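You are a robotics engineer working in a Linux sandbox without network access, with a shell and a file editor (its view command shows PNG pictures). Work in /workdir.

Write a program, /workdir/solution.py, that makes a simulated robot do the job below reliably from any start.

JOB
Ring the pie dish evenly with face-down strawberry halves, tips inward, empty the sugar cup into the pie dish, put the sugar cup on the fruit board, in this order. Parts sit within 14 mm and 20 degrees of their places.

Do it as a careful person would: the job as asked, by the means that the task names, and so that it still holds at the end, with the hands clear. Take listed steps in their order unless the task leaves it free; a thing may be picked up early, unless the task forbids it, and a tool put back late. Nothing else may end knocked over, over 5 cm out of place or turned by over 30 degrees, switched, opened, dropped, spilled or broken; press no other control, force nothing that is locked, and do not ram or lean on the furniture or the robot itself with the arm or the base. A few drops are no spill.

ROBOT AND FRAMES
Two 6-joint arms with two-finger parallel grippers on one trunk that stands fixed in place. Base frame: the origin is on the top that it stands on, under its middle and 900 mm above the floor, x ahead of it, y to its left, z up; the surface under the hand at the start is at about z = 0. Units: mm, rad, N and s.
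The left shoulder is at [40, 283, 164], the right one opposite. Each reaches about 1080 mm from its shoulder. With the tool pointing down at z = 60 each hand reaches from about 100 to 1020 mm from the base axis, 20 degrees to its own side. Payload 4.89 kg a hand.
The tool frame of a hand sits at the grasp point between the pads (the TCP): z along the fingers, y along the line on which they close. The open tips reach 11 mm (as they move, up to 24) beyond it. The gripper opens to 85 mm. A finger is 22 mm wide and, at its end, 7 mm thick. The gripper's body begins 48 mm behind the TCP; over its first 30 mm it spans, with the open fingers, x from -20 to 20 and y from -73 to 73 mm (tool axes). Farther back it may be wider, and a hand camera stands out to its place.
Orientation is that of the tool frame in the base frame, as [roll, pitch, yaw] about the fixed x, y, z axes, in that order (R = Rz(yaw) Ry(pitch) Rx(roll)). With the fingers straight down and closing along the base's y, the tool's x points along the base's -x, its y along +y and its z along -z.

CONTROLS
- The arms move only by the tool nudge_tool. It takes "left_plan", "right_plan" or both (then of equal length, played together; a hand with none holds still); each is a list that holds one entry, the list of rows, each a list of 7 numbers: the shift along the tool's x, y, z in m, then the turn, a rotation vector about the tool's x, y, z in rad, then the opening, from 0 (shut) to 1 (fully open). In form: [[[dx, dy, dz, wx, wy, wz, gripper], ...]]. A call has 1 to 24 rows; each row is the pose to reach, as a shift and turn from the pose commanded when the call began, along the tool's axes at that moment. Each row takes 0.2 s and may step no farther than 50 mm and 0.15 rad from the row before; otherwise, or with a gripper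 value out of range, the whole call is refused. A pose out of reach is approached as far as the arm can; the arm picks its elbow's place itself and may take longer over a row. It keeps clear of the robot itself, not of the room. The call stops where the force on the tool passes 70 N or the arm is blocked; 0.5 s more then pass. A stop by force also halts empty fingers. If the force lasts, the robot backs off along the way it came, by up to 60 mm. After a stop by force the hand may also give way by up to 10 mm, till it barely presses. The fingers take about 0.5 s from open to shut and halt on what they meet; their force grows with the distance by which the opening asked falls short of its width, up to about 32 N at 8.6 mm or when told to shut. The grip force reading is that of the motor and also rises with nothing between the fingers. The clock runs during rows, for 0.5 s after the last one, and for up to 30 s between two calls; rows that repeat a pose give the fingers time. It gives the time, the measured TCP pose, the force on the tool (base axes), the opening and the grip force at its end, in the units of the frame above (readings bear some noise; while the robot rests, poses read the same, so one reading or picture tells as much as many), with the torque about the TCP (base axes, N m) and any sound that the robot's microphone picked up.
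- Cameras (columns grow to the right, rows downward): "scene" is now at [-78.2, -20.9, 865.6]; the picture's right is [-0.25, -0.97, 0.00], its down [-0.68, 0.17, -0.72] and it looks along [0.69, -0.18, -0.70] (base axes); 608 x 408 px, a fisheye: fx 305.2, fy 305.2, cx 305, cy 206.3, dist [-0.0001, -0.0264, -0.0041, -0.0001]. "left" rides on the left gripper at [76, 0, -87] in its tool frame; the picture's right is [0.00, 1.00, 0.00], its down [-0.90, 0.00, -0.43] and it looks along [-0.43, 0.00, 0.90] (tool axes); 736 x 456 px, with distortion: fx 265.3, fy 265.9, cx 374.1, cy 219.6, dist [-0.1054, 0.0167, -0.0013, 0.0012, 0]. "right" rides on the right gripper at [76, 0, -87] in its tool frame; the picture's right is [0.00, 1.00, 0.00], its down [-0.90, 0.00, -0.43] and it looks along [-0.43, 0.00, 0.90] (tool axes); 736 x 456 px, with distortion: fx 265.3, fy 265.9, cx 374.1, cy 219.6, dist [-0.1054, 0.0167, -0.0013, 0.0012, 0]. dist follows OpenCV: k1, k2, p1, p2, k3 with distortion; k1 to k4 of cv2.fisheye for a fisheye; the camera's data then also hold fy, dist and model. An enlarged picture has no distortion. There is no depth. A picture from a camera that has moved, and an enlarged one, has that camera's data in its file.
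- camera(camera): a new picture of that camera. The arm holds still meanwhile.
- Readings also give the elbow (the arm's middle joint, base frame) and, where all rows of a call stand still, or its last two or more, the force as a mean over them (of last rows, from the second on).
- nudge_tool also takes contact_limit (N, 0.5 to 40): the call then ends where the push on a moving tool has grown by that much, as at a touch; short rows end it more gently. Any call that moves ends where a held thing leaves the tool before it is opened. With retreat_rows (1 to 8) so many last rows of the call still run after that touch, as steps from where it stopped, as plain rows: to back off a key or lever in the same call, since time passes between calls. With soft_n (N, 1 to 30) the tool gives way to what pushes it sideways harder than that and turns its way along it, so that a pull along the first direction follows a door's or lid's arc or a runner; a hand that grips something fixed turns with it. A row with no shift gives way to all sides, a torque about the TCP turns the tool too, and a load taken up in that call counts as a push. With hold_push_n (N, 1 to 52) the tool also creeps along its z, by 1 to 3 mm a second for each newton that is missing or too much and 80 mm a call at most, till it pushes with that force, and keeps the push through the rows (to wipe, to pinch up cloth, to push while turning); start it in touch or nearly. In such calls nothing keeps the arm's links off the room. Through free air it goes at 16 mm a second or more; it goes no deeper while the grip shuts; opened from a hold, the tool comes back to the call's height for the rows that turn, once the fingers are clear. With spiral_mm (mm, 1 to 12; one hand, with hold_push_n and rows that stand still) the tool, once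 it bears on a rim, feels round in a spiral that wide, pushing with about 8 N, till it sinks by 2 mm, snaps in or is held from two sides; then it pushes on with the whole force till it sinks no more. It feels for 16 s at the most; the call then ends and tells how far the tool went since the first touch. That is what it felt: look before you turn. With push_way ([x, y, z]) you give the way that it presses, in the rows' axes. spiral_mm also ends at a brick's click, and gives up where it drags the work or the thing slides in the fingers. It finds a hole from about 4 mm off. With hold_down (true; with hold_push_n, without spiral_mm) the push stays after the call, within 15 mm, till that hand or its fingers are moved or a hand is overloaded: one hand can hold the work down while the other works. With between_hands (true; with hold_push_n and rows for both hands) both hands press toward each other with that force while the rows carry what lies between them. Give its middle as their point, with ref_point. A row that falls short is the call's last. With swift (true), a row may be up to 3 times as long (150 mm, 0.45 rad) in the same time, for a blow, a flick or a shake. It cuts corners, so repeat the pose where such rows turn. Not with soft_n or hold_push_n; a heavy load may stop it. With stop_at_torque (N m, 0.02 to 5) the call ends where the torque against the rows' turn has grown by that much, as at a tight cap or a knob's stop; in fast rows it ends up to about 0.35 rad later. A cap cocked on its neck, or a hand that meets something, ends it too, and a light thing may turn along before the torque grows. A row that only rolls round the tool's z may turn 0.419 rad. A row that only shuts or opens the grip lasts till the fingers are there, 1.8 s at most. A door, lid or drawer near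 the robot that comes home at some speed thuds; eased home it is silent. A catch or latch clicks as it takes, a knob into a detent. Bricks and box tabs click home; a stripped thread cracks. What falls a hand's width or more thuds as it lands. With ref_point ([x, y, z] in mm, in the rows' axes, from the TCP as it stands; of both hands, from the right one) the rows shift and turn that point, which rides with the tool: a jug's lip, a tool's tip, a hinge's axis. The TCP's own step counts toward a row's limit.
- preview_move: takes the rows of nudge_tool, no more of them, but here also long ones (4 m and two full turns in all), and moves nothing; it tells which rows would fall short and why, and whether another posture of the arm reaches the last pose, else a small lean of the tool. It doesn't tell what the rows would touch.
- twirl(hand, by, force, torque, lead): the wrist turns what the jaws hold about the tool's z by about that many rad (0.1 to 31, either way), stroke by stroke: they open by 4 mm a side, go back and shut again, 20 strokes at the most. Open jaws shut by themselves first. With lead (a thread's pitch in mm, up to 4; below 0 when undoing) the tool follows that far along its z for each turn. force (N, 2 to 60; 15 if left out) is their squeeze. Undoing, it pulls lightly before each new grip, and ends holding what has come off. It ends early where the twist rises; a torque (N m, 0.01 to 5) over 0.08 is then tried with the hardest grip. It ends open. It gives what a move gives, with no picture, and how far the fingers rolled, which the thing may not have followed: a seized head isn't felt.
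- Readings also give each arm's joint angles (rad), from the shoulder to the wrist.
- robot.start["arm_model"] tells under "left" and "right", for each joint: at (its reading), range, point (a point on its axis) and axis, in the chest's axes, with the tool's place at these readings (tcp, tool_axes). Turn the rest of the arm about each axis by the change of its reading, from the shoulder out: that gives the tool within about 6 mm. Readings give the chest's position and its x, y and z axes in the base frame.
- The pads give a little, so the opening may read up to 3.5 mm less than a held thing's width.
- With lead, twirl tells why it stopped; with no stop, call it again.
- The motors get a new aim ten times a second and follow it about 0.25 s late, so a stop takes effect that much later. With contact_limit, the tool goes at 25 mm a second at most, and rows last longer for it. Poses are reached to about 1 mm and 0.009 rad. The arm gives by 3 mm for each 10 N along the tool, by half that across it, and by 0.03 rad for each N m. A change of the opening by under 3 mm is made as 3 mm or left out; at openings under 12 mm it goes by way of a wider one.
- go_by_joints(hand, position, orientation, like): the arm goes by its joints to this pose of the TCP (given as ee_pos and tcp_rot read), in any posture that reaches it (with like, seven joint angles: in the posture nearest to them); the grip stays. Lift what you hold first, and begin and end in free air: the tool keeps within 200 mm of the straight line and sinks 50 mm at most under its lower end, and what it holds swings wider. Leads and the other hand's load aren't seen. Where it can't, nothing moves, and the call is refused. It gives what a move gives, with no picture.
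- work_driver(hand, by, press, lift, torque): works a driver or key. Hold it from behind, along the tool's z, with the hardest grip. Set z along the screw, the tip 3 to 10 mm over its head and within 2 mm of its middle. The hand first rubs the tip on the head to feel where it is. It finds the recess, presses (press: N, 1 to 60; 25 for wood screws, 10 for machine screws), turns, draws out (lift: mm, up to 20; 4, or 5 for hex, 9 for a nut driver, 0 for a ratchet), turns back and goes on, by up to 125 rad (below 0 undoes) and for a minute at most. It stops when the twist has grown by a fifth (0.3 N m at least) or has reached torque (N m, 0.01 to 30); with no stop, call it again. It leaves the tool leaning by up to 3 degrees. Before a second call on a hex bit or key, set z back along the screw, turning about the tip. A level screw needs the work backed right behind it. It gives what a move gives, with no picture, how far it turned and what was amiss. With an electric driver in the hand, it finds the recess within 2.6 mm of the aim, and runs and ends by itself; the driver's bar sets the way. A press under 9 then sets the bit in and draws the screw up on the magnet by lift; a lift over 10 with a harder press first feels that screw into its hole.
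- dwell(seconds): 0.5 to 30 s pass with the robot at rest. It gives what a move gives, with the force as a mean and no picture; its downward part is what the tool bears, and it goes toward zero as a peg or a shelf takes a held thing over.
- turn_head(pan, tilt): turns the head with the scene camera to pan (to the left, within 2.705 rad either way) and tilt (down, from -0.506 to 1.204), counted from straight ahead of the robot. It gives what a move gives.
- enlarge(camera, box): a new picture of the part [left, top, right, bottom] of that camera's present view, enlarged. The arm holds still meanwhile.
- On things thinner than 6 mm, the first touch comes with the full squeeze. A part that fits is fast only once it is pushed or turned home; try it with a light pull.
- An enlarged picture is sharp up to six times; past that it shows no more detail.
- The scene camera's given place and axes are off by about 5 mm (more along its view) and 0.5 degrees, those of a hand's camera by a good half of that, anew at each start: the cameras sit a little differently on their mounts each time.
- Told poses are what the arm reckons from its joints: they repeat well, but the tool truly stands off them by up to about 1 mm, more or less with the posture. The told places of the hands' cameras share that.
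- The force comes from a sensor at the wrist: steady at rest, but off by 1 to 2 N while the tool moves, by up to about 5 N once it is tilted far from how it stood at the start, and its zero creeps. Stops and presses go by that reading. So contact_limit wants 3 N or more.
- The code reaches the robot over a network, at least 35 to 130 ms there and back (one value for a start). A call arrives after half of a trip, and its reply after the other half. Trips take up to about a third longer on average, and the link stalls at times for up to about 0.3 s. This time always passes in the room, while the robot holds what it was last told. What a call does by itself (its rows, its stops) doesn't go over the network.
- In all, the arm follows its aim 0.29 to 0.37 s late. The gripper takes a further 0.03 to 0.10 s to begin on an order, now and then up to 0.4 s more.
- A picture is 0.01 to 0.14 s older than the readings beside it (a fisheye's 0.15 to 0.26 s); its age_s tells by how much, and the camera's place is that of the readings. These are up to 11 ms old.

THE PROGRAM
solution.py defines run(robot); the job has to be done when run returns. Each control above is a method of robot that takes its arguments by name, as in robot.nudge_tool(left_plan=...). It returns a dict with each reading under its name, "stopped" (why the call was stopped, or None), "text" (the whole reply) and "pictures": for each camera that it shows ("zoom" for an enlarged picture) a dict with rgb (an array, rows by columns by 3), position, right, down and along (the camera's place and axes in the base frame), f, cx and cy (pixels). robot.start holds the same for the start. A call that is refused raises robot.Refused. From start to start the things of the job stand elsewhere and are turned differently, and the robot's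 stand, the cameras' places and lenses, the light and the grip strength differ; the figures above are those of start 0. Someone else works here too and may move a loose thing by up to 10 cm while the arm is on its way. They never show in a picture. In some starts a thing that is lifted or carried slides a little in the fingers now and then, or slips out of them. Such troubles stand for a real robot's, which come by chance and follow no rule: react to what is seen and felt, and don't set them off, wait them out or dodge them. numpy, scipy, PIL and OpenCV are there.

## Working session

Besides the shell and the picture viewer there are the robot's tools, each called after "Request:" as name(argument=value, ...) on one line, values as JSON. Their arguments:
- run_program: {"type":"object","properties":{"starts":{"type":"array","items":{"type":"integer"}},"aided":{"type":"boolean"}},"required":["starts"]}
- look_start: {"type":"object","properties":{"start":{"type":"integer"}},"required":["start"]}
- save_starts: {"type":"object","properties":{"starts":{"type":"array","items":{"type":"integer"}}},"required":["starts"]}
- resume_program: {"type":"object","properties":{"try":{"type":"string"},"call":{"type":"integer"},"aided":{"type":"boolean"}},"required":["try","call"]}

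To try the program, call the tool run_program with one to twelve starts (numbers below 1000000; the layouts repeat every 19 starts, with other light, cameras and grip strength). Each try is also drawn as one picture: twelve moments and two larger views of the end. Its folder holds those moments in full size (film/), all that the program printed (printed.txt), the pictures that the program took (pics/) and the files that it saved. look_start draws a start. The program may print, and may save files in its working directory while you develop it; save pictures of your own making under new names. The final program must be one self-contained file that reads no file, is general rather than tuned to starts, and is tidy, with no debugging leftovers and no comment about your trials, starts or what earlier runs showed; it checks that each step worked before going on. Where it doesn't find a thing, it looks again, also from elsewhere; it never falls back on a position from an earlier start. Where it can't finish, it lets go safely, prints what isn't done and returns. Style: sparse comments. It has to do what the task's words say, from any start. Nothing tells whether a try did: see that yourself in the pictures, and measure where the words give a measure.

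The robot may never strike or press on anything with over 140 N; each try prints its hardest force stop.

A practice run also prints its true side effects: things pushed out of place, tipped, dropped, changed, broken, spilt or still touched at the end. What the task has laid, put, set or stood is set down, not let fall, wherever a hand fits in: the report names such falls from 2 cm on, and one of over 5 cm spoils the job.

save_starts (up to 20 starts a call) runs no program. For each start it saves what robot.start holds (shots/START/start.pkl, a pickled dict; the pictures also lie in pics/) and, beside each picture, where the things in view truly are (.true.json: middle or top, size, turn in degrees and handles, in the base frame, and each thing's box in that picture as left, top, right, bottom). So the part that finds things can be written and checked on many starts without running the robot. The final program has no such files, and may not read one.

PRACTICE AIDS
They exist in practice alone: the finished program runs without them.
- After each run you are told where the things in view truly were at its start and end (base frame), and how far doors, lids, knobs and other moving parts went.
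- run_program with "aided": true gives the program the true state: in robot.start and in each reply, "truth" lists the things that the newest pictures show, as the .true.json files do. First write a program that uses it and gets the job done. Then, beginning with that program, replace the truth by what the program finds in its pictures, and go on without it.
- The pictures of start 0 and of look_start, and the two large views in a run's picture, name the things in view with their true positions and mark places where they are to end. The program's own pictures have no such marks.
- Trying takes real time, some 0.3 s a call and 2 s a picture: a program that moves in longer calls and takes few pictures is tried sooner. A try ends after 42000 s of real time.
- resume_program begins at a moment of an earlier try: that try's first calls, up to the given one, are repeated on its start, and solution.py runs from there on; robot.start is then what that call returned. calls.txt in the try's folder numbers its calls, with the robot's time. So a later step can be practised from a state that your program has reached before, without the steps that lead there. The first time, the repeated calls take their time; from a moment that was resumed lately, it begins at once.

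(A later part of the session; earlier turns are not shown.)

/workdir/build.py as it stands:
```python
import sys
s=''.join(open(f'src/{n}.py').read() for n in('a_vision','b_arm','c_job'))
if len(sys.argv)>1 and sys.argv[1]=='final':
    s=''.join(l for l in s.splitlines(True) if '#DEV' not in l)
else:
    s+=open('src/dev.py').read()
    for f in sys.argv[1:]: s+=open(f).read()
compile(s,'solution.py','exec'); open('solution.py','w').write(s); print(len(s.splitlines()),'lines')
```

Request:
run_program(starts=[1,2,3,4,5,6,7,8], aided=true)

```text
start 1: the program ran to its end; ended at 75 s after 47 calls; force stops 0; side effects: none; picture: runs/008_start1/film.png
truly, at the start (base frame, mm): pie dish middle [676.0, -99.0, 20.0], turned -94.0 degrees; strawberry half middle [717.0, 128.0, 21.0], turned 120.0 degrees; strawberry half middle [716.0, 190.0, 21.0], turned -89.0 degrees; strawberry half middle [689.0, 247.0, 21.0], turned 97.0 degrees; strawberry half middle [674.0, 312.0, 21.0], turned 78.0 degrees; strawberry half middle [645.0, 142.0, 21.0], turned -49.0 degrees; strawberry half middle [617.0, 202.0, 21.0], turned 88.0 degrees; strawberry half middle [616.0, 265.0, 21.0], turned -50.0 degrees; sugar cup middle [723.0, -282.0, 17.0], turned -25.0 degrees; fruit board middle [663.0, 211.0, 6.0], turned 103.0 degrees; strawberry top middle [459.0, 281.0, 21.0], turned -116.0 degrees; strawberry top middle [484.0, 281.0, 13.0], turned -98.0 degrees; strawberry top middle [446.0, 309.0, 10.0], turned -96.0 degrees; strawberry top middle [421.0, 279.0, 11.0], turned -111.0 degrees; clamshell lid middle [415.0, 296.0, 13.0], turned to 180.0 degrees (shut 0.0, open 180.0); strawberry top middle [473.0, 337.0, 10.0], turned -101.0 degrees
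truly, at the end (base frame, mm): pie dish middle [676.0, -99.0, 20.0], turned -94.0 degrees; strawberry half middle [717.0, 128.0, 21.0], turned 120.0 degrees; strawberry half middle [716.0, 190.0, 21.0], turned -89.0 degrees; strawberry half middle [689.0, 247.0, 21.0], turned 97.0 degrees; strawberry half middle [674.0, 312.0, 21.0], turned 78.0 degrees; strawberry half middle [645.0, 142.0, 21.0], turned -49.0 degrees; strawberry half middle [617.0, 202.0, 21.0], turned 88.0 degrees; strawberry half middle [616.0, 265.0, 21.0], turned -50.0 degrees; sugar cup middle [723.0, -282.0, 17.0], turned -25.0 degrees; fruit board middle [663.0, 211.0, 6.0], turned 103.0 degrees; strawberry middle [442.0, 453.0, 14.0], turned -71.0 degrees; strawberry middle [390.0, 445.0, 14.0], turned -74.0 degrees; kitchen scale tare button middle [564.0, -515.0, 19.0], slid to -0.0 (shut 0.0, open 2.0); strawberry clamshell middle [395.0, 421.0, 19.0], turned -81.0 degrees; strawberry middle [448.0, 406.0, 15.0], turned 76.0 degrees; sugar dish middle [435.0, -385.0, 23.0], turned -90.0 degrees
truly, parts that move: clamshell lid turns from 0 (shut) to 180 (open) degrees: 180 at the start, 180 to 180 on the way, 180 at the end; kitchen scale tare button slides from 0 (shut) to 2 (open) mm: -0 at the start, -0 to -0 on the way, -0 at the end
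Not done: the fruit board was not found

start 2: the program ran to its end; ended at 338 s after 218 calls; force stops 0; side effects: halved berry broken; halved berry broken; picture: runs/008_start2/film.png
truly, at the start (base frame, mm): pie dish middle [670.0, -65.0, 20.0], turned 147.0 degrees; strawberry half middle [624.0, 346.0, 21.0], turned -70.0 degrees; strawberry half middle [613.0, 285.0, 21.0], turned 81.0 degrees; strawberry half middle [630.0, 224.0, 21.0], turned -94.0 degrees; strawberry half middle [632.0, 157.0, 21.0], turned -113.0 degrees; strawberry half middle [692.0, 319.0, 21.0], turned 121.0 degrees; strawberry half middle [708.0, 255.0, 21.0], turned -102.0 degrees; strawberry half middle [698.0, 193.0, 21.0], turned 119.0 degrees; sugar cup middle [629.0, -306.0, 17.0], turned 166.0 degrees; fruit board middle [661.0, 255.0, 6.0], turned -87.0 degrees; strawberry slice middle [385.0, -48.0, 70.0], turned -155.0 degrees; strawberry slice middle [383.0, -73.0, 54.0], turned -47.0 degrees; strawberry slice middle [394.0, -34.0, 60.0], turned 86.0 degrees; strawberry slice middle [372.0, -55.0, 60.0], turned 126.0 degrees; strawberry slice middle [366.0, -78.0, 55.0], turned -32.0 degrees; strawberry slice middle [393.0, -56.0, 48.0], turned -38.0 degrees
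truly, at the end (base frame, mm): pie dish middle [670.0, -65.0, 20.0], turned 147.0 degrees; strawberry half middle [628.0, -98.0, 14.0], turned -51.0 degrees; strawberry half middle [711.0, -98.0, 14.0], turned 51.0 degrees; strawberry half middle [669.0, -118.0, 14.0], turned 2.0 degrees; strawberry half middle [647.0, -17.0, 14.0], turned -157.0 degrees; strawberry half middle [693.0, -18.0, 14.0], turned 154.0 degrees; strawberry half middle [619.0, -52.0, 14.0], turned -102.0 degrees; strawberry half middle [722.0, -55.0, 14.0], turned 103.0 degrees; sugar cup middle [659.0, 261.0, 29.0], turned -179.0 degrees; fruit board middle [661.0, 255.0, 6.0], turned -87.0 degrees; scraps tub lid middle [649.0, 650.0, 135.0], turned to -0.0 degrees (shut 0.0, open 108.0); sugar dish middle [435.0, -435.0, 23.0], turned -90.0 degrees; strawberry middle [442.0, 403.0, 14.0], turned -71.0 degrees; strawberry middle [390.0, 395.0, 14.0], turned -74.0 degrees; kitchen scale tare button middle [564.0, -565.0, 19.0], slid to -0.0 (shut 0.0, open 2.0); strawberry clamshell middle [395.0, 371.0, 19.0], turned -81.0 degrees
truly, parts that move: scraps tub lid turns from 0 (shut) to 108 (open) degrees: -0 at the start, -0 to -0 on the way, -0 at the end; kitchen scale tare button slides from 0 (shut) to 2 (open) mm: -0 at the start, -0 to -0 on the way, -0 at the end; clamshell lid turns from 0 (shut) to 180 (open) degrees: 180 at the start, 180 to 180 on the way, 180 at the end

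start 3: the program ran to its end; ended at 329 s after 210 calls; force stops 0; side effects: none; picture: runs/008_start3/film.png
truly, at the start (base frame, mm): pie dish middle [691.0, -140.0, 20.0], turned -119.0 degrees; strawberry half middle [594.0, 267.0, 21.0], turned -64.0 degrees; strawberry half middle [591.0, 206.0, 21.0], turned 87.0 degrees; strawberry half middle [614.0, 146.0, 21.0], turned -87.0 degrees; strawberry half middle [623.0, 81.0, 21.0], turned -106.0 degrees; strawberry half middle [665.0, 248.0, 21.0], turned 127.0 degrees; strawberry half middle [688.0, 186.0, 21.0], turned -96.0 degrees; strawberry half middle [685.0, 123.0, 21.0], turned 126.0 degrees; sugar cup middle [676.0, -336.0, 17.0], turned -175.0 degrees; fruit board middle [642.0, 181.0, 6.0], turned -81.0 degrees; strawberry top middle [484.0, 181.0, 13.0], turned -98.0 degrees; strawberry top middle [459.0, 181.0, 21.0], turned -116.0 degrees; strawberry top middle [473.0, 238.0, 10.0], turned -101.0 degrees; strawberry top middle [446.0, 210.0, 10.0], turned -96.0 degrees; strawberry top middle [421.0, 179.0, 11.0], turned -111.0 degrees; strawberry slice middle [385.0, -98.0, 70.0], turned -155.0 degrees
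truly, at the end (base frame, mm): pie dish middle [691.0, -140.0, 20.0], turned -119.0 degrees; strawberry half middle [659.0, -182.0, 14.0], turned -39.0 degrees; strawberry half middle [740.0, -161.0, 14.0], turned 65.0 degrees; strawberry half middle [704.0, -189.0, 14.0], turned 16.0 degrees; strawberry half middle [657.0, -99.0, 14.0], turned -141.0 degrees; strawberry half middle [702.0, -88.0, 14.0], turned 168.0 degrees; strawberry half middle [638.0, -141.0, 14.0], turned -86.0 degrees; strawberry half middle [739.0, -115.0, 14.0], turned 119.0 degrees; sugar cup middle [641.0, 182.0, 29.0], turned -161.0 degrees; fruit board middle [642.0, 181.0, 6.0], turned -81.0 degrees; scraps tub lid middle [649.0, 600.0, 135.0], turned to -0.0 degrees (shut 0.0, open 108.0); sugar dish middle [435.0, -485.0, 23.0], turned -90.0 degrees; scraps tub middle [650.0, 600.0, 64.0], turned -90.0 degrees; strawberry middle [442.0, 353.0, 14.0], turned -71.0 degrees; kitchen scale tare button middle [564.0, -615.0, 19.0], slid to -0.0 (shut 0.0, open 2.0); tea towel middle [345.0, 602.0, 3.0], its own corners [[178.0, 716.0, 1.0], [180.0, 711.0, 3.0], [187.0, 712.0, 4.0], [191.0, 712.0, 6.0]], 27% lying open
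truly, parts that move: clamshell lid turns from 0 (shut) to 180 (open) degrees: 180 at the start, 180 to 180 on the way, 180 at the end; scraps tub lid turns from 0 (shut) to 108 (open) degrees: -0 at the start, -0 to -0 on the way, -0 at the end; kitchen scale tare button slides from 0 (shut) to 2 (open) mm: -0 at the start, -0 to -0 on the way, -0 at the end

start 4: the program ran to its end; ended at 297 s after 199 calls; force stops 0; side effects: halved berry broken; picture: runs/008_start4/film.png
truly, at the start (base frame, mm): pie dish middle [656.0, -333.0, 20.0], turned 87.0 degrees; strawberry half middle [707.0, -126.0, 21.0], turned 119.0 degrees; strawberry half middle [707.0, -65.0, 21.0], turned -90.0 degrees; strawberry half middle [681.0, -7.0, 21.0], turned 95.0 degrees; strawberry half middle [668.0, 58.0, 21.0], turned 77.0 degrees; strawberry half middle [635.0, -111.0, 21.0], turned -50.0 degrees; strawberry half middle [609.0, -50.0, 21.0], turned 87.0 degrees; strawberry half middle [609.0, 12.0, 21.0], turned -51.0 degrees; sugar cup middle [631.0, -503.0, 17.0], turned 151.0 degrees; fruit board middle [655.0, -43.0, 6.0], turned 102.0 degrees; strawberry top middle [459.0, 81.0, 21.0], turned -116.0 degrees; strawberry top middle [484.0, 81.0, 13.0], turned -98.0 degrees; strawberry top middle [473.0, 137.0, 10.0], turned -101.0 degrees; strawberry top middle [446.0, 109.0, 10.0], turned -96.0 degrees; strawberry top middle [421.0, 79.0, 11.0], turned -111.0 degrees; clamshell lid middle [415.0, 96.0, 13.0], turned to 180.0 degrees (shut 0.0, open 180.0)
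truly, at the end (base frame, mm): pie dish middle [656.0, -333.0, 20.0], turned 87.0 degrees; strawberry half middle [695.0, -296.0, 14.0], turned 137.0 degrees; strawberry half middle [611.0, -307.0, 14.0], turned -120.0 degrees; strawberry half middle [650.0, -281.0, 14.0], turned -172.0 degrees; strawberry half middle [686.0, -378.0, 14.0], turned 33.0 degrees; strawberry half middle [639.0, -384.0, 14.0], turned -16.0 degrees; strawberry half middle [708.0, -340.0, 14.0], turned 85.0 degrees; strawberry half middle [606.0, -352.0, 14.0], turned -71.0 degrees; sugar cup middle [655.0, -43.0, 29.0], turned 151.0 degrees; fruit board middle [655.0, -43.0, 6.0], turned 102.0 degrees; scraps tub lid middle [649.0, 500.0, 135.0], turned to -0.0 degrees (shut 0.0, open 108.0); sugar dish middle [435.0, -585.0, 23.0], turned -90.0 degrees; scraps tub middle [650.0, 500.0, 64.0], turned -90.0 degrees; tea towel middle [345.0, 502.0, 3.0], its own corners [[178.0, 616.0, 1.0], [180.0, 611.0, 3.0], [187.0, 612.0, 4.0], [192.0, 612.0, 6.0]], 27% lying open; teaspoon middle [265.0, -600.0, 7.0], turned -15.0 degrees; scraps tub handle middle [698.0, 499.0, 47.0], turned to -138.0 degrees (shut -138.0, open 138.0)
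truly, parts that move: clamshell lid turns from 0 (shut) to 180 (open) degrees: 180 at the start, 180 to 180 on the way, 180 at the end; scraps tub lid turns from 0 (shut) to 108 (open) degrees: -0 at the start, -0 to -0 on the way, -0 at the end; scraps tub handle turns from -138 (shut) to 138 (open) degrees: -138 at the start, -138 to -138 on the way, -138 at the end; kitchen scale tare button slides from 0 (shut) to 2 (open) mm: -0 at the start, -0 to -0 on the way, -0 at the end

start 5: the program ran to its end; ended at 313 s after 207 calls; force stops 0; side effects: none; picture: runs/008_start5/film.png
truly, at the start (base frame, mm): pie dish middle [634.0, -135.0, 20.0], turned -57.0 degrees; strawberry half middle [678.0, 95.0, 21.0], turned 114.0 degrees; strawberry half middle [685.0, 156.0, 21.0], turned -96.0 degrees; strawberry half middle [664.0, 216.0, 21.0], turned 90.0 degrees; strawberry half middle [658.0, 282.0, 21.0], turned 71.0 degrees; strawberry half middle [608.0, 117.0, 21.0], turned -56.0 degrees; strawberry half middle [588.0, 180.0, 21.0], turned 81.0 degrees; strawberry half middle [594.0, 243.0, 21.0], turned -57.0 degrees; sugar cup middle [551.0, -323.0, 17.0], turned 100.0 degrees; fruit board middle [635.0, 183.0, 6.0], turned 96.0 degrees; strawberry top middle [434.0, 281.0, 13.0], turned -98.0 degrees; strawberry top middle [409.0, 281.0, 21.0], turned -116.0 degrees; strawberry top middle [423.0, 337.0, 10.0], turned -101.0 degrees; strawberry top middle [396.0, 309.0, 10.0], turned -96.0 degrees; sugar dish middle [385.0, -385.0, 23.0], turned -90.0 degrees; strawberry top middle [371.0, 279.0, 11.0], turned -111.0 degrees
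truly, at the end (base frame, mm): pie dish middle [634.0, -135.0, 20.0], turned -57.0 degrees; strawberry half middle [672.0, -97.0, 14.0], turned 139.0 degrees; strawberry half middle [587.0, -108.0, 14.0], turned -123.0 degrees; strawberry half middle [627.0, -82.0, 14.0], turned -173.0 degrees; strawberry half middle [662.0, -179.0, 14.0], turned 35.0 degrees; strawberry half middle [586.0, -153.0, 14.0], turned -69.0 degrees; strawberry half middle [687.0, -140.0, 14.0], turned 86.0 degrees; strawberry half middle [618.0, -184.0, 14.0], turned -17.0 degrees; sugar cup middle [633.0, 187.0, 29.0], turned 114.0 degrees; fruit board middle [635.0, 183.0, 6.0], turned 96.0 degrees; scraps tub lid middle [599.0, 700.0, 135.0], turned to -0.0 degrees (shut 0.0, open 108.0); kitchen scale tare button middle [514.0, -515.0, 19.0], slid to -0.0 (shut 0.0, open 2.0); strawberry middle [392.0, 453.0, 14.0], turned -71.0 degrees; strawberry middle [398.0, 406.0, 15.0], turned 76.0 degrees; strawberry middle [340.0, 445.0, 14.0], turned -74.0 degrees; strawberry clamshell middle [345.0, 421.0, 19.0], turned -81.0 degrees
truly, parts that move: kitchen scale tare button slides from 0 (shut) to 2 (open) mm: -0 at the start, -0 to -0 on the way, -0 at the end; scraps tub lid turns from 0 (shut) to 108 (open) degrees: -0 at the start, -0 to -0 on the way, -0 at the end; clamshell lid turns from 0 (shut) to 180 (open) degrees: 180 at the start, 180 to 180 on the way, 180 at the end

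start 6: the program ran to its end; ended at 324 s after 203 calls; force stops 0; side effects: none; picture: runs/008_start6/film.png
truly, at the start (base frame, mm): pie dish middle [658.0, -254.0, 20.0], turned -74.0 degrees; strawberry half middle [687.0, -55.0, 21.0], turned 108.0 degrees; strawberry half middle [700.0, 5.0, 21.0], turned -102.0 degrees; strawberry half middle [686.0, 67.0, 21.0], turned 84.0 degrees; strawberry half middle [686.0, 134.0, 21.0], turned 65.0 degrees; strawberry half middle [620.0, -26.0, 21.0], turned -62.0 degrees; strawberry half middle [606.0, 39.0, 21.0], turned 76.0 degrees; strawberry half middle [619.0, 101.0, 21.0], turned -63.0 degrees; sugar cup middle [634.0, -477.0, 17.0], turned -141.0 degrees; fruit board middle [653.0, 38.0, 6.0], turned 90.0 degrees; strawberry slice middle [385.0, -148.0, 70.0], turned -155.0 degrees; strawberry slice middle [383.0, -173.0, 54.0], turned -47.0 degrees; strawberry slice middle [366.0, -178.0, 55.0], turned -32.0 degrees; strawberry slice middle [372.0, -155.0, 60.0], turned 126.0 degrees; strawberry slice middle [394.0, -134.0, 60.0], turned 86.0 degrees; strawberry slice middle [393.0, -156.0, 48.0], turned -38.0 degrees
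truly, at the end (base frame, mm): pie dish middle [658.0, -254.0, 20.0], turned -74.0 degrees; strawberry half middle [696.0, -217.0, 14.0], turned 137.0 degrees; strawberry half middle [613.0, -226.0, 14.0], turned -120.0 degrees; strawberry half middle [709.0, -259.0, 14.0], turned 83.0 degrees; strawberry half middle [685.0, -298.0, 14.0], turned 34.0 degrees; strawberry half middle [640.0, -303.0, 14.0], turned -18.0 degrees; strawberry half middle [651.0, -200.0, 14.0], turned -172.0 degrees; strawberry half middle [608.0, -271.0, 14.0], turned -72.0 degrees; sugar cup middle [653.0, 38.0, 29.0], turned -142.0 degrees; fruit board middle [653.0, 38.0, 6.0], turned 90.0 degrees; scraps tub lid middle [649.0, 550.0, 135.0], turned to -0.0 degrees (shut 0.0, open 108.0); sugar dish middle [435.0, -535.0, 23.0], turned -90.0 degrees; scraps tub middle [650.0, 550.0, 64.0], turned -90.0 degrees; tea towel middle [345.0, 552.0, 3.0], its own corners [[178.0, 666.0, 1.0], [180.0, 661.0, 3.0], [187.0, 662.0, 4.0], [192.0, 662.0, 6.0]], 27% lying open; teaspoon middle [265.0, -550.0, 7.0], turned -15.0 degrees; kitchen scale tare button middle [564.0, -665.0, 19.0], slid to -0.0 (shut 0.0, open 2.0)
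truly, parts that move: scraps tub lid turns from 0 (shut) to 108 (open) degrees: -0 at the start, -0 to -0 on the way, -0 at the end; kitchen scale tare button slides from 0 (shut) to 2 (open) mm: -0 at the start, -0 to -0 on the way, -0 at the end; clamshell lid turns from 0 (shut) to 180 (open) degrees: 180 at the start, 180 to 180 on the way, 180 at the end

start 7: the program ran to its end; ended at 685 s after 473 calls; force stops 0; side effects: none; picture: runs/008_start7/film.png
truly, at the start (base frame, mm): pie dish middle [645.0, -116.0, 20.0], turned 24.0 degrees; strawberry half middle [631.0, 168.0, 21.0], turned 98.0 degrees; strawberry half middle [653.0, 226.0, 21.0], turned -111.0 degrees; strawberry half middle [650.0, 289.0, 21.0], turned 75.0 degrees; strawberry half middle [660.0, 354.0, 21.0], turned 56.0 degrees; strawberry half middle [569.0, 208.0, 21.0], turned -71.0 degrees; strawberry half middle [567.0, 274.0, 21.0], turned 66.0 degrees; strawberry half middle [589.0, 333.0, 21.0], turned -72.0 degrees; sugar cup middle [555.0, -313.0, 17.0], turned -112.0 degrees; fruit board middle [612.0, 265.0, 6.0], turned 81.0 degrees; strawberry top middle [409.0, 281.0, 21.0], turned -116.0 degrees; strawberry top middle [434.0, 281.0, 13.0], turned -98.0 degrees; strawberry slice middle [335.0, 2.0, 70.0], turned -155.0 degrees; strawberry slice middle [333.0, -23.0, 54.0], turned -47.0 degrees; strawberry slice middle [316.0, -28.0, 55.0], turned -32.0 degrees; strawberry slice middle [343.0, -6.0, 48.0], turned -38.0 degrees
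truly, at the end (base frame, mm): pie dish middle [645.0, -116.0, 20.0], turned 24.0 degrees; strawberry half middle [657.0, -66.0, 14.0], turned 169.0 degrees; strawberry half middle [633.0, 112.0, 14.0], turned -115.0 degrees; strawberry half middle [691.0, -93.0, 14.0], turned 119.0 degrees; strawberry half middle [660.0, 354.0, 21.0], turned 56.0 degrees; strawberry half middle [593.0, -117.0, 14.0], turned -88.0 degrees; strawberry half middle [693.0, -137.0, 14.0], turned 67.0 degrees; strawberry half middle [589.0, 333.0, 21.0], turned -72.0 degrees; sugar cup middle [555.0, -313.0, 17.0], turned -112.0 degrees; fruit board middle [612.0, 265.0, 6.0], turned 81.0 degrees; kitchen scale tare button middle [514.0, -515.0, 19.0], slid to -0.0 (shut 0.0, open 2.0); scraps tub lid middle [599.0, 700.0, 135.0], turned to -0.0 degrees (shut 0.0, open 108.0); strawberry middle [392.0, 453.0, 14.0], turned -71.0 degrees; strawberry middle [398.0, 406.0, 15.0], turned 76.0 degrees; strawberry clamshell middle [345.0, 421.0, 19.0], turned -81.0 degrees; sugar dish middle [385.0, -385.0, 23.0], turned -90.0 degrees
truly, parts that move: kitchen scale tare button slides from 0 (shut) to 2 (open) mm: -0 at the start, -0 to -0 on the way, -0 at the end; scraps tub lid turns from 0 (shut) to 108 (open) degrees: -0 at the start, -0 to -0 on the way, -0 at the end; clamshell lid turns from 0 (shut) to 180 (open) degrees: 180 at the start, 180 to 180 on the way, 180 at the end
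Not done: the halves would not stay in their places

start 8: the program ran to its end; ended at 306 s after 205 calls; force stops 0; side effects: none; picture: runs/008_start8/film.png
truly, at the start (base frame, mm): pie dish middle [663.0, -99.0, 20.0], turned 84.0 degrees; strawberry half middle [670.0, 89.0, 21.0], turned 84.0 degrees; strawberry half middle [706.0, 139.0, 21.0], turned -125.0 degrees; strawberry half middle [718.0, 202.0, 21.0], turned 60.0 degrees; strawberry half middle [745.0, 262.0, 21.0], turned 41.0 degrees; strawberry half middle [621.0, 143.0, 21.0], turned -85.0 degrees; strawberry half middle [634.0, 208.0, 21.0], turned 52.0 degrees; strawberry half middle [670.0, 259.0, 21.0], turned -87.0 degrees; sugar cup middle [623.0, -281.0, 17.0], turned -47.0 degrees; fruit board middle [676.0, 187.0, 6.0], turned 67.0 degrees; strawberry slice middle [385.0, -48.0, 70.0], turned -155.0 degrees; strawberry slice middle [383.0, -73.0, 54.0], turned -47.0 degrees; strawberry slice middle [366.0, -78.0, 55.0], turned -32.0 degrees; strawberry slice middle [372.0, -55.0, 60.0], turned 126.0 degrees; strawberry middle [448.0, 356.0, 15.0], turned 76.0 degrees; strawberry top middle [459.0, 231.0, 21.0], turned -116.0 degrees
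truly, at the end (base frame, mm): pie dish middle [663.0, -99.0, 20.0], turned 84.0 degrees; strawberry half middle [685.0, -50.0, 14.0], turned 157.0 degrees; strawberry half middle [639.0, -50.0, 14.0], turned -155.0 degrees; strawberry half middle [714.0, -85.0, 14.0], turned 107.0 degrees; strawberry half middle [666.0, -152.0, 14.0], turned 3.0 degrees; strawberry half middle [610.0, -88.0, 14.0], turned -103.0 degrees; strawberry half middle [706.0, -131.0, 14.0], turned 55.0 degrees; strawberry half middle [623.0, -134.0, 14.0], turned -51.0 degrees; sugar cup middle [675.0, 190.0, 29.0], turned -32.0 degrees; fruit board middle [676.0, 187.0, 6.0], turned 67.0 degrees; scraps tub lid middle [649.0, 650.0, 135.0], turned to -0.0 degrees (shut 0.0, open 108.0); sugar dish middle [435.0, -435.0, 23.0], turned -90.0 degrees; strawberry middle [442.0, 403.0, 14.0], turned -71.0 degrees; strawberry middle [390.0, 395.0, 14.0], turned -74.0 degrees; kitchen scale tare button middle [564.0, -565.0, 19.0], slid to -0.0 (shut 0.0, open 2.0); strawberry clamshell middle [395.0, 371.0, 19.0], turned -81.0 degrees
truly, parts that move: clamshell lid turns from 0 (shut) to 180 (open) degrees: 180 at the start, 180 to 180 on the way, 180 at the end; scraps tub lid turns from 0 (shut) to 108 (open) degrees: -0 at the start, -0 to -0 on the way, -0 at the end; kitchen scale tare button slides from 0 (shut) to 2 (open) mm: -0 at the start, -0 to -0 on the way, -0 at the end
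```

```bash
cd /workdir && wc -l src/*.py build.py && cat src/a_vision.py
```

```text
  274 src/a_vision.py
  126 src/b_arm.py
  462 src/c_job.py
   47 src/dev.py
    8 build.py
  917 total
"""Ring the pie dish with strawberry halves, pour the sugar in, stand the cup on the fruit board."""
from collections import namedtuple

import cv2
import numpy as np
from scipy.optimize import least_squares, linear_sum_assignment
from scipy.spatial.transform import Rotation

# Sizes of the things, in mm.
DISH_R, DISH_H, FLOOR_R, FLOOR_Z = 101.0, 40.0, 80.0, 5.0
BOARD_SIZE, BOARD_Z = np.array([260.0, 170.0]), 12.0
CUP_R, CUP_H = 22.5, 34.0
# Radius of a half along its axis, from the cut end to the tip.
PROFILE = [(-21.8, 13.9), (-19.8, 16.3), (-16.3, 17.5), (-11.2, 18.1), (-5.1, 17.5), (2.0, 15.8),
           (9.2, 12.7), (14.2, 9.8), (18.3, 6.7), (20.8, 3.6), (21.8, 1.8)]
HALF_SHAPE = np.array([[s, r * np.cos(a), r * np.sin(a)]
                       for s, r in PROFILE for a in np.linspace(0, np.pi, 11)])

Half = namedtuple("Half", "xy tip z misfit")
Board = namedtuple("Board", "xy turn")


def unit(angle):
    return np.stack([np.cos(angle), np.sin(angle)], -1)


def wrap(angle):
    return (angle + np.pi) % (2 * np.pi) - np.pi


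def dist(a, b=0.0):
    return np.linalg.norm(np.subtract(a, b), axis=-1)


def bearing(v):
    return np.arctan2(v[1], v[0])


def circle(n):
    return np.arange(n) * 2 * np.pi / n


def blur(image, sigma):
    return cv2.GaussianBlur(image, (0, 0), sigma)


COMPASS = unit(circle(32)).T


# ---------------------------------------------------------------- pictures

class Grid:
    """A level patch of the room as an image: rows along x, columns along y."""

    def __init__(self, centre, reach, step):
        reach = np.broadcast_to(reach, 2)
        self.step, self.corner = step, np.asarray(centre) - reach
        self.shape = tuple((2 * reach / step).astype(int) + 1)
        self.xy = self.corner + step * np.stack(np.indices(self.shape), -1)

    def shifted(self, image, offset):
        """The image's value at every grid point plus the offset."""
        move = np.float32([[1, 0, -offset[1] / self.step], [0, 1, -offset[0] / self.step]])
        return cv2.warpAffine(image, move, self.shape[::-1])

    def sample(self, image, xy):
        at = ((xy - self.corner) / self.step).astype(np.float32).reshape(-1, np.shape(xy)[-2], 2)
        return cv2.remap(image, at[..., 1], at[..., 0], cv2.INTER_LINEAR).reshape(np.shape(xy)[:-1])

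    def peaks(self, score, count, apart):
        score, found = score.copy(), []
        for _ in range(count):
            at = np.unravel_index(score.argmax(), self.shape)
            found.append((self.xy[at], float(score[at])))
            score[dist(self.xy, self.xy[at]) < apart] = -np.inf
        return found


class View:
    """A hand camera's picture; `mount` is that camera's shift and turn off its told place."""

    def __init__(self, picture, mount):
        self.rgb = picture["rgb"].astype(np.float32)
        self.focal = np.array([picture["f"], picture.get("fy", picture["f"])])
        self.middle = np.array([picture["cx"], picture["cy"]])
        self.lens = np.array(picture.get("dist", np.zeros(5)), float)
        self.told_origin = np.array(picture["position"], float)
        self.told_axes = np.array([picture[k] for k in ("right", "down", "along")], float)
        self.size = np.array(self.rgb.shape[1::-1])
        self.mount = mount

    def pose(self):
        turn = Rotation.from_rotvec(self.mount[3:]).as_matrix()
        return self.told_origin + self.mount[:3] @ self.told_axes, turn.T @ self.told_axes

    def pixels(self, xy, z):
        origin, axes = self.pose()
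        v = (xy - origin[:2]) @ axes[:, :2].T + (z - origin[2]) * axes[:, 2]
        x, y = np.moveaxis(np.clip(v[..., :2] / np.maximum(v[..., 2:], 1e-3), -3, 3), -1, 0)
        k1, k2, p1, p2, k3 = self.lens
        r = x * x + y * y
        radial = 1 + r * (k1 + r * (k2 + r * k3))
        bent = np.stack([x * radial + 2 * p1 * x * y + p2 * (r + 2 * x * x),
                         y * radial + 2 * p2 * x * y + p1 * (r + 2 * y * y)], -1)
        return np.where(r[..., None] < 5, bent * self.focal + self.middle, -100.0)

    def rays(self, pixels):
        bent = ((pixels - self.middle) / self.focal).reshape(-1, 1, 2)
        flat = cv2.undistortPointsIter(bent, np.eye(3), self.lens, None, None, (cv2.TERM_CRITERIA_COUNT, 30, 0))
        return np.c_[flat[:, 0], np.ones(len(flat))]

    def cast(self, rays, z):
        origin, axes = self.pose()
        way = rays @ axes
        return origin[:2] + way[:, :2] * (z - origin[2]) / np.minimum(way[:, 2:], -1e-3)

    def plan(self, grid, z):
        """The level z seen from straight above, and where the picture covers it."""
        at = self.pixels(grid.xy, z).astype(np.float32)
        coarser = np.median(dist(at[1:], at[:-1]))
        source = blur(self.rgb, 0.4 * coarser) if coarser > 1.3 else self.rgb
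        image = cv2.remap(source, at[..., 0], at[..., 1], cv2.INTER_LINEAR, borderMode=cv2.BORDER_REPLICATE)
        return image, np.all((at > 1) & (at < self.size - 2), -1)


def colourfulness(image):
    return (image.max(-1) - image.min(-1)) / (image.max(-1) + 20)


# ---------------------------------------------------------------- halves

def red_outlines(view):
    """Convex outlines of the red things in a picture, as rays."""
    image = cv2.resize(blur(view.rgb, 0.8), None, fx=2, fy=2)
    red, green, blue = np.moveaxis(image, -1, 0)
    redness = red - np.maximum(green, blue) - np.maximum(green - blue, 0)
    core = cv2.morphologyEx((redness > 0.2 * (red + green) + 4).astype(np.uint8), cv2.MORPH_OPEN, np.ones((3, 3)))
    fringe = redness > 0.33 * cv2.dilate(redness * core, np.ones((11, 11))) + 1
    mask = cv2.morphologyEx(core | cv2.dilate(core, np.ones((7, 7))) & fringe, cv2.MORPH_OPEN, np.ones((3, 3)))
    outlines = []
    for contour in cv2.findContours(mask, cv2.RETR_EXTERNAL, cv2.CHAIN_APPROX_SIMPLE)[0]:
        hull = (cv2.convexHull(contour)[:, 0] + 0.5) / 2 - 0.5
        if cv2.contourArea(contour) > 250 and hull.min() > 1 and np.all(hull < view.size - 2):
            outlines.append(view.rays(hull))
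    return outlines


def outline_error(view, seen, xy, tip, z):
    """By how much the seen outline sticks out of a face-down half's, in every direction."""
    origin = view.pose()[0]
    flat = xy + HALF_SHAPE[:, :2] @ [unit(tip), unit(tip + np.pi / 2)]
    shadow = origin[:2] + (flat - origin[:2]) * (origin[2] - z) / (origin[2] - z - HALF_SHAPE[:, 2:])
    error = (seen @ COMPASS).max(0) - (shadow @ COMPASS).max(0)
    return error - np.clip(error.mean(), -2.0, 1.5)


def fit_half(view, rays, z):
    seen = view.cast(rays, z)

    def centred(tip):
        xy = seen.mean(0)
        for _ in range(2):
            xy = xy + 1.9 * (COMPASS * outline_error(view, seen, xy, tip, z)).mean(1)
        return (outline_error(view, seen, xy, tip, z) ** 2).sum(), [*xy, tip]

    fit = least_squares(lambda p: outline_error(view, seen, p[:2], p[2], z), min(map(centred, circle(18)))[1])
    return Half(fit.x[:2], wrap(fit.x[2]), z, np.sqrt((fit.fun ** 2).mean()))


# ---------------------------------------------------------------- rims

def line_strength(grey, angle, width, length):
    """Response to a thin dark line that runs across the direction `angle`; sizes in pixels."""
    span = np.arange(-int(2 * length), int(2 * length) + 1)
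    rows, cols = np.meshgrid(span, span, indexing="ij")
    across = (rows * np.cos(angle) + cols * np.sin(angle)) / width
    along = (cols * np.cos(angle) - rows * np.sin(angle)) / length
    bell = np.exp(-0.5 * (across ** 2 + along ** 2))
    kernel = bell * (across ** 2 - (bell * across ** 2).sum() / bell.sum())
    return cv2.filter2D(grey, -1, (kernel / bell.sum()).astype(np.float32))


def rim_votes(view, grid, radius, z, width):
    """For every grid point: the summed evidence of a rim round it, and the share of that rim in view."""
    image, seen = view.plan(grid, z)
    grey = np.log(image.mean(-1) + 8)
    seen = seen.astype(np.float32)
    angles = circle(48)[:24]
    lines = np.array([line_strength(grey, a, width / grid.step, (0.6 * radius ** 0.5 + 1) / grid.step) ** 2
                      for a in angles])
    busy = blur(lines.mean(0), 2 * width / grid.step)
    lines = np.sqrt(np.minimum(lines / (busy + (np.median(busy[seen > 0]) if seen.any() else 1.0) + 1e-9), 6))
    coloured = 0.7 * (colourfulness(image) > 0.38).astype(np.float32)
    votes, cover = np.zeros((2, *grid.shape), np.float32)
    for k, angle in enumerate(angles):
        line = blur(lines[k] - lines[(k + 12) % 24] - coloured, width / grid.step) * seen
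        for way in (unit(angle), -unit(angle)):
            votes += grid.shifted(line, radius * way) / 48
            cover += grid.shifted(seen, radius * way) / 48
    return votes, cover


def find_rims(views, centre, reach, radius, z, step, count=1):
    """The likeliest middles of a level rim within reach of a point, with their scores."""
    grid = Grid(centre, np.add(reach, radius + 12), step)
    votes, cover = np.sum([rim_votes(view, grid, radius, z, 1.2 * step) for view in views], 0)
    score = blur(votes, 1.0) / np.maximum(cover, 0.7)
    score[np.any(np.abs(grid.xy - centre) > reach, -1)] = -np.inf
    return grid.peaks(score, count, 25)


def graininess(view, centre, z):
    """Relative contrast of grain-sized texture on the floor of the cup."""
    grid = Grid(centre, 18, 0.3)
    grey = np.log(view.plan(grid, z)[0].mean(-1) + 8)
    return float(np.abs(blur(grey, 1.5) - blur(grey, 4))[dist(grid.xy, centre) < 11].mean())


# ---------------------------------------------------------------- board

def board_edge(turn):
    """Points along the board's edges about its middle, and their inward normals."""
    points, normals = [], []
    for k in range(4):
        out, along = unit(turn + k * np.pi / 2), unit(turn + (k + 1) * np.pi / 2)
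        depth, length = np.roll(BOARD_SIZE, k) / 2
        for s in np.arange(15 - length, length - 14, 5):
            points.append(depth * out + s * along)
            normals.append(-out)
    return np.array(points), np.array(normals)


def find_board(view, centre, reach, turns=circle(90)[:45]):
    """The pale rectangle of the board's size near a point: its pose, and how well its edges show."""
    grid = Grid(centre, reach + 170, 1.5)
    image, seen = view.plan(grid, BOARD_Z)
    grey = image[..., :2].min(-1)
    hand = cv2.dilate((image.max(-1) < 0.25 * np.percentile(view.rgb, 80)).astype(np.uint8), np.ones((5, 5)))
    seen = (seen & (hand == 0)).astype(np.float32)
    change = np.array(np.gradient(blur(np.log(grey + 8), 1.2)))
    slope = change / (np.hypot(*change) + 0.015) * seen * (colourfulness(image) < 0.38)

    def best(field, places, turns):
        table = []
        for turn in turns:
            points, normals = board_edge(turn)
            points = places[:, None] + points
            total = sum(grid.sample(field[i], points) @ normals[:, i] for i in (0, 1))
            table.append(total / np.maximum(grid.sample(seen, points).sum(1) + 10, 0.45 * len(normals)))
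        turn, at = np.unravel_index(np.argmax(table), np.shape(table))
        return Board(places[at], turns[turn]), float(np.max(table))

    rough, _ = best([blur(part, 2) for part in slope], Grid(centre, reach, 6.0).xy.reshape(-1, 2), turns)
    return best(slope, Grid(rough.xy, 6, 0.5).xy.reshape(-1, 2), rough.turn + np.radians(np.arange(-4, 4.1, 0.5)))


def off_board(board, xy):
    """How far a point lies outside the board; below zero inside."""
    local = (xy - board.xy) @ np.array([unit(board.turn), unit(board.turn + np.pi / 2)]).T
    return (np.abs(local) - BOARD_SIZE / 2).max(-1)


def calibrate(mount, sightings, halves):
    """Fits a camera's mount to outlines (view, rays, index of the half) seen from several sides."""
    def errors(p):
        mount[:] = p[:6]
        poses = p[6:].reshape(-1, 3)
        parts = [outline_error(view, view.cast(rays, halves[k].z), poses[k, :2], poses[k, 2], halves[k].z)
                 for view, rays, k in sightings]
        return np.concatenate(parts + [p[:3] / 3, p[3:6] / 0.004])

    guess = np.concatenate([mount] + [[*half.xy, half.tip] for half in halves])
    fit = least_squares(errors, guess, loss="soft_l1", f_scale=0.5, x_scale="jac", max_nfev=20)
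    return float(np.sqrt((errors(fit.x) ** 2).mean()))
```

```bash
cd /workdir && cat src/b_arm.py && cat src/dev.py && cat build.py
```

```text
# ---------------------------------------------------------------- arms

FULL_GAP = 85.0
CAMERA_OUT, CAMERA_BACK = 76.0, 87.0
TRAVEL_Z, LOOK_Z, PARK_Z = 100.0, 185.0, 320.0


def tips(gap):
    """How far the fingertips reach beyond the TCP."""
    return np.interp(gap, [0, 20, 38, 50, 60, 85], [24.3, 24.3, 23.2, 21.2, 19.1, 11.5])


def tool_axes(yaw, lean=0.0):
    """At yaw 0 the hand camera is on the robot's side; a lean swings the fingers toward the camera."""
    return Rotation.from_euler("ZY", [yaw, lean + np.pi]).as_matrix()


class Arm:
    def __init__(self, robot, side):
        self.robot, self.side = robot, side
        self.base = np.array(robot.start["arm_model"][side]["point"][0][:2])
        self.outward = np.sign(self.base[1])
        self.mount, self.calibrated = np.zeros(6), False
        self.asked_gap = FULL_GAP
        self.read(robot.start)

    def read(self, reply):
        self.pos = np.array(reply[self.side + "_ee_pos"], float)
        self.axes = Rotation.from_euler("xyz", reply[self.side + "_tcp_rot"]).as_matrix()
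        self.gap, self.squeeze = reply[self.side + "_finger_gap"], reply[self.side + "_grasp_force"]
        self.xy, self.z = self.pos[:2], self.pos[2]
        self.lean = np.arctan2(self.axes[2, 0], -self.axes[2, 2])
        self.yaw = bearing(self.axes[:, 1]) - np.pi / 2

    def heading(self, xy):
        """Direction of the arm's plane when its wrist is over xy."""
        return bearing(xy - self.base) + self.outward * np.arcsin(min(134 / dist(xy, self.base), 1))

    def reaches(self, xy, z, yaw, lean=0.0):
        axes = tool_axes(yaw, lean)
        wrist = np.r_[xy, z] - 242 * axes[:, 2]
        heading = self.heading(wrist[:2])
        link = np.cross(axes[:, 2], np.r_[unit(heading + np.pi / 2), 0])
        if dist(link) < 0.25:
            return False
        link /= dist(link)
        forearm_end = wrist - 100 * link
        span = np.hypot((forearm_end[:2] - self.base) @ unit(heading), forearm_end[2] - 164)
        return 200 < span < 800 and forearm_end[2] > 135 and -link @ axes[:, 0] > np.cos(2.85)

    def unwound(self, xy, yaw):
        heading = self.heading(xy)
        return heading + wrap(yaw - heading)

    def play(self, poses, **options):
        rows = [[*(self.axes.T @ (pos - self.pos) / 1000), *Rotation.from_matrix(self.axes.T @ axes).as_rotvec(),
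                 gap / FULL_GAP] for pos, axes, gap in poses]
        reply = self.robot.nudge_tool(**{self.side + "_plan": [np.array(rows).tolist()]}, **options)
        self.read(reply)
        if reply["stopped"]: log("stopped", self.pos, reply["stopped"][:110])  #DEV
        return not reply["stopped"]

    def go(self, xy=None, z=None, yaw=None, lean=None, gap=None, step=40.0, turn=0.13, touch=None):
        """Moves in a straight line; false if it was stopped on the way."""
        xy, z = self.xy if xy is None else xy, self.z if z is None else z
        goal = np.r_[xy, z, self.unwound(xy, self.yaw if yaw is None else yaw), self.lean if lean is None else lean]
        self.asked_gap = self.asked_gap if gap is None else gap
        options = {"contact_limit": touch} if touch else {}
        for _ in range(6):
            here = np.r_[self.pos, self.unwound(self.xy, self.yaw), self.lean]
            count = int(max(dist(goal[:3], here[:3]) / step, dist(goal[3:], here[3:]) / turn)) + 1
            way = np.linspace(here, goal, count + 1)[1:25]
            if not self.play([(p[:3], tool_axes(*p[3:]), self.asked_gap) for p in way], **options):
                return False
            if count <= 24:
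                return True
        return False

    def grip(self, *gaps):
        """Drives the fingers through these openings and lets them settle."""
        self.asked_gap = gaps[-1]
        self.play([(self.pos, self.axes, gap) for gap in gaps for _ in range(2)])

    def travel(self, xy, z, yaw, lean=0.0, gap=None):
        """Goes there with an empty hand, over everything on the counter."""
        if self.z < TRAVEL_Z - 5 and dist(xy, self.xy) > 25:
            self.go(z=TRAVEL_Z)
        if z < TRAVEL_Z - 5 and dist(xy, self.xy) > 25:
            self.go(xy, TRAVEL_Z, yaw, lean, gap)
        return self.go(xy, z, yaw, lean, gap)

    def park(self):
        spot = self.base + [380, 90 * self.outward]
        if dist(self.xy, spot) > 20:
            if self.z < LOOK_Z - 10:
                self.go(self.xy + 25 * unit(bearing(self.base - self.xy)) * (self.z > 60), LOOK_Z)
            self.go(spot, PARK_Z, 0.0, 0.0)

    def vantage(self, xy, z, yaws=None):
        """A hand pose at height z whose camera looks down on xy, or None."""
        ahead = CAMERA_OUT - 0.17 * (z + CAMERA_BACK)
        options = [(abs(aside) + 8 * abs(wrap(yaw - self.yaw)),
                    xy + ahead * unit(yaw) + aside * unit(yaw + np.pi / 2), yaw)
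                   for yaw in (circle(16) if yaws is None else yaws) for aside in np.linspace(-0.8, 0.8, 9) * z]
        for _, spot, yaw in sorted(options, key=lambda option: option[0]):
            if self.reaches(spot, z, yaw):
                return spot, z, yaw
        return None

    def look(self, xy=None, z=0.0, radius=0.0):
        """A picture; enlarged on the disc round xy if one is given."""
        if xy is not None:
            lens = View(self.robot.start["pictures"][self.side], np.zeros(6))
            lens.told_origin = self.pos + self.axes @ [CAMERA_OUT, 0, -CAMERA_BACK]
            lens.told_axes = lens.told_axes @ self.start_axes() @ self.axes.T
            ring = lens.pixels(xy + radius * COMPASS.T, z)
            low, high = np.clip(ring.min(0), 0, lens.size), np.clip(ring.max(0), 0, lens.size)
            if np.all(high - low > 40):
                reply = self.robot.enlarge(camera=self.side, box=[int(v) for v in (*low, *high)])
                return View(reply["pictures"]["zoom"], self.mount)
        return View(self.robot.camera(camera=self.side)["pictures"][self.side], self.mount)

    def start_axes(self):
        return Rotation.from_euler("xyz", self.robot.start[self.side + "_tcp_rot"]).as_matrix()


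import pickle, time
np.set_printoptions(precision=1, suppress=True, linewidth=200)
DEV = dict(tag='', rec=None, lines=[])
def tag(t): DEV['tag'] = t
def fmt(a):
    if isinstance(a, (float, np.floating)): return f'{a:.3g}' if abs(a) < 1 else f'{a:.1f}'
    if isinstance(a, (list, tuple)): return '(' + ' '.join(map(fmt, a)) + ')'
    return str(a)
def log(*a):
    r = DEV['rec']
    if r is None: return
    with open('log.txt', 'a') as f: f.write(f"{r.last['t']:6.1f} c{r.calls} p{r.n-1} " + ' '.join(map(fmt, a)) + '\n')
def check(name, xy, half=None):
    r = DEV['rec']
    if r is None: return
    T = [t for t in (r.truth or []) if t['name'] == name]
    if not T:
        log('   =', name, np.array(xy), *([np.degrees(half.tip), 'z', half.z, 'fit', half.misfit] if half else [])); return
    t = min(T, key=lambda t: dist(t['centre'][:2], xy))
    log('   ?', name, np.array(xy), 'err', xy - t['centre'][:2], *([np.degrees(wrap(half.tip - np.radians(t['yaw'] + 90))), 'tilt', t['tilt'], 'z', half.z, 'fit', half.misfit] if half else []))
class Rec:
    def __init__(s, robot):
        s.r = robot; s.start = robot.start; s.Refused = robot.Refused; s.last = robot.start; s.n = 0; s.calls = 0
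        s.truth = robot.start.get('truth'); s.known = {}; DEV['rec'] = s; s.mounts = {}
    def __getattr__(s, name):
        f = getattr(s.r, name)
        def call(**kw):
            out = f(**kw); s.calls += 1
            if 'left_ee_pos' in out: s.last = out
            if 'sound' in out.get('text', '') or 'thud' in out.get('text', ''): log('SOUND', [l for l in out['text'].split('\n') if 'sound' in l or 'thud' in l])
            if out.get('pictures'):
                s.truth = out.get('truth')
                for t in s.truth or []:
                    if t['name'] in ('pie dish', 'fruit board', 'sugar cup'):
                        o = s.known.get(t['name'])
                        if o is not None and dist(o, t['centre']) > 1.5: log('MOVED', t['name'], o, t['centre'], t['tilt'])
                        s.known[t['name']] = t['centre']
                for t in s.truth or []:
                    if t['name'] == 'strawberry half' and t['tilt'] > 6: log('TILTED', t['centre'], t['tilt'], t['yaw'])
            for c, p in out.get('pictures', {}).items():
                q = {k: v for k, v in p.items() if k != 'rgb'}
                cv2.imwrite(f"p{s.n:03d}_{DEV['tag']}.png", p['rgb'][..., ::-1])
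                pickle.dump(dict(pic=q, cam=kw.get('camera'), zoom=c == 'zoom', truth=out.get('truth'), read={k: v for k, v in s.last.items() if k not in ('pictures', 'truth', 'text')}), open(f"p{s.n:03d}_{DEV['tag']}.pkl", 'wb')); s.n += 1
            return out
        return call
import sys
s=''.join(open(f'src/{n}.py').read() for n in('a_vision','b_arm','c_job'))
if len(sys.argv)>1 and sys.argv[1]=='final':
    s=''.join(l for l in s.splitlines(True) if '#DEV' not in l)
else:
    s+=open('src/dev.py').read()
    for f in sys.argv[1:]: s+=open(f).read()
compile(s,'solution.py','exec'); open('solution.py','w').write(s); print(len(s.splitlines()),'lines')
```

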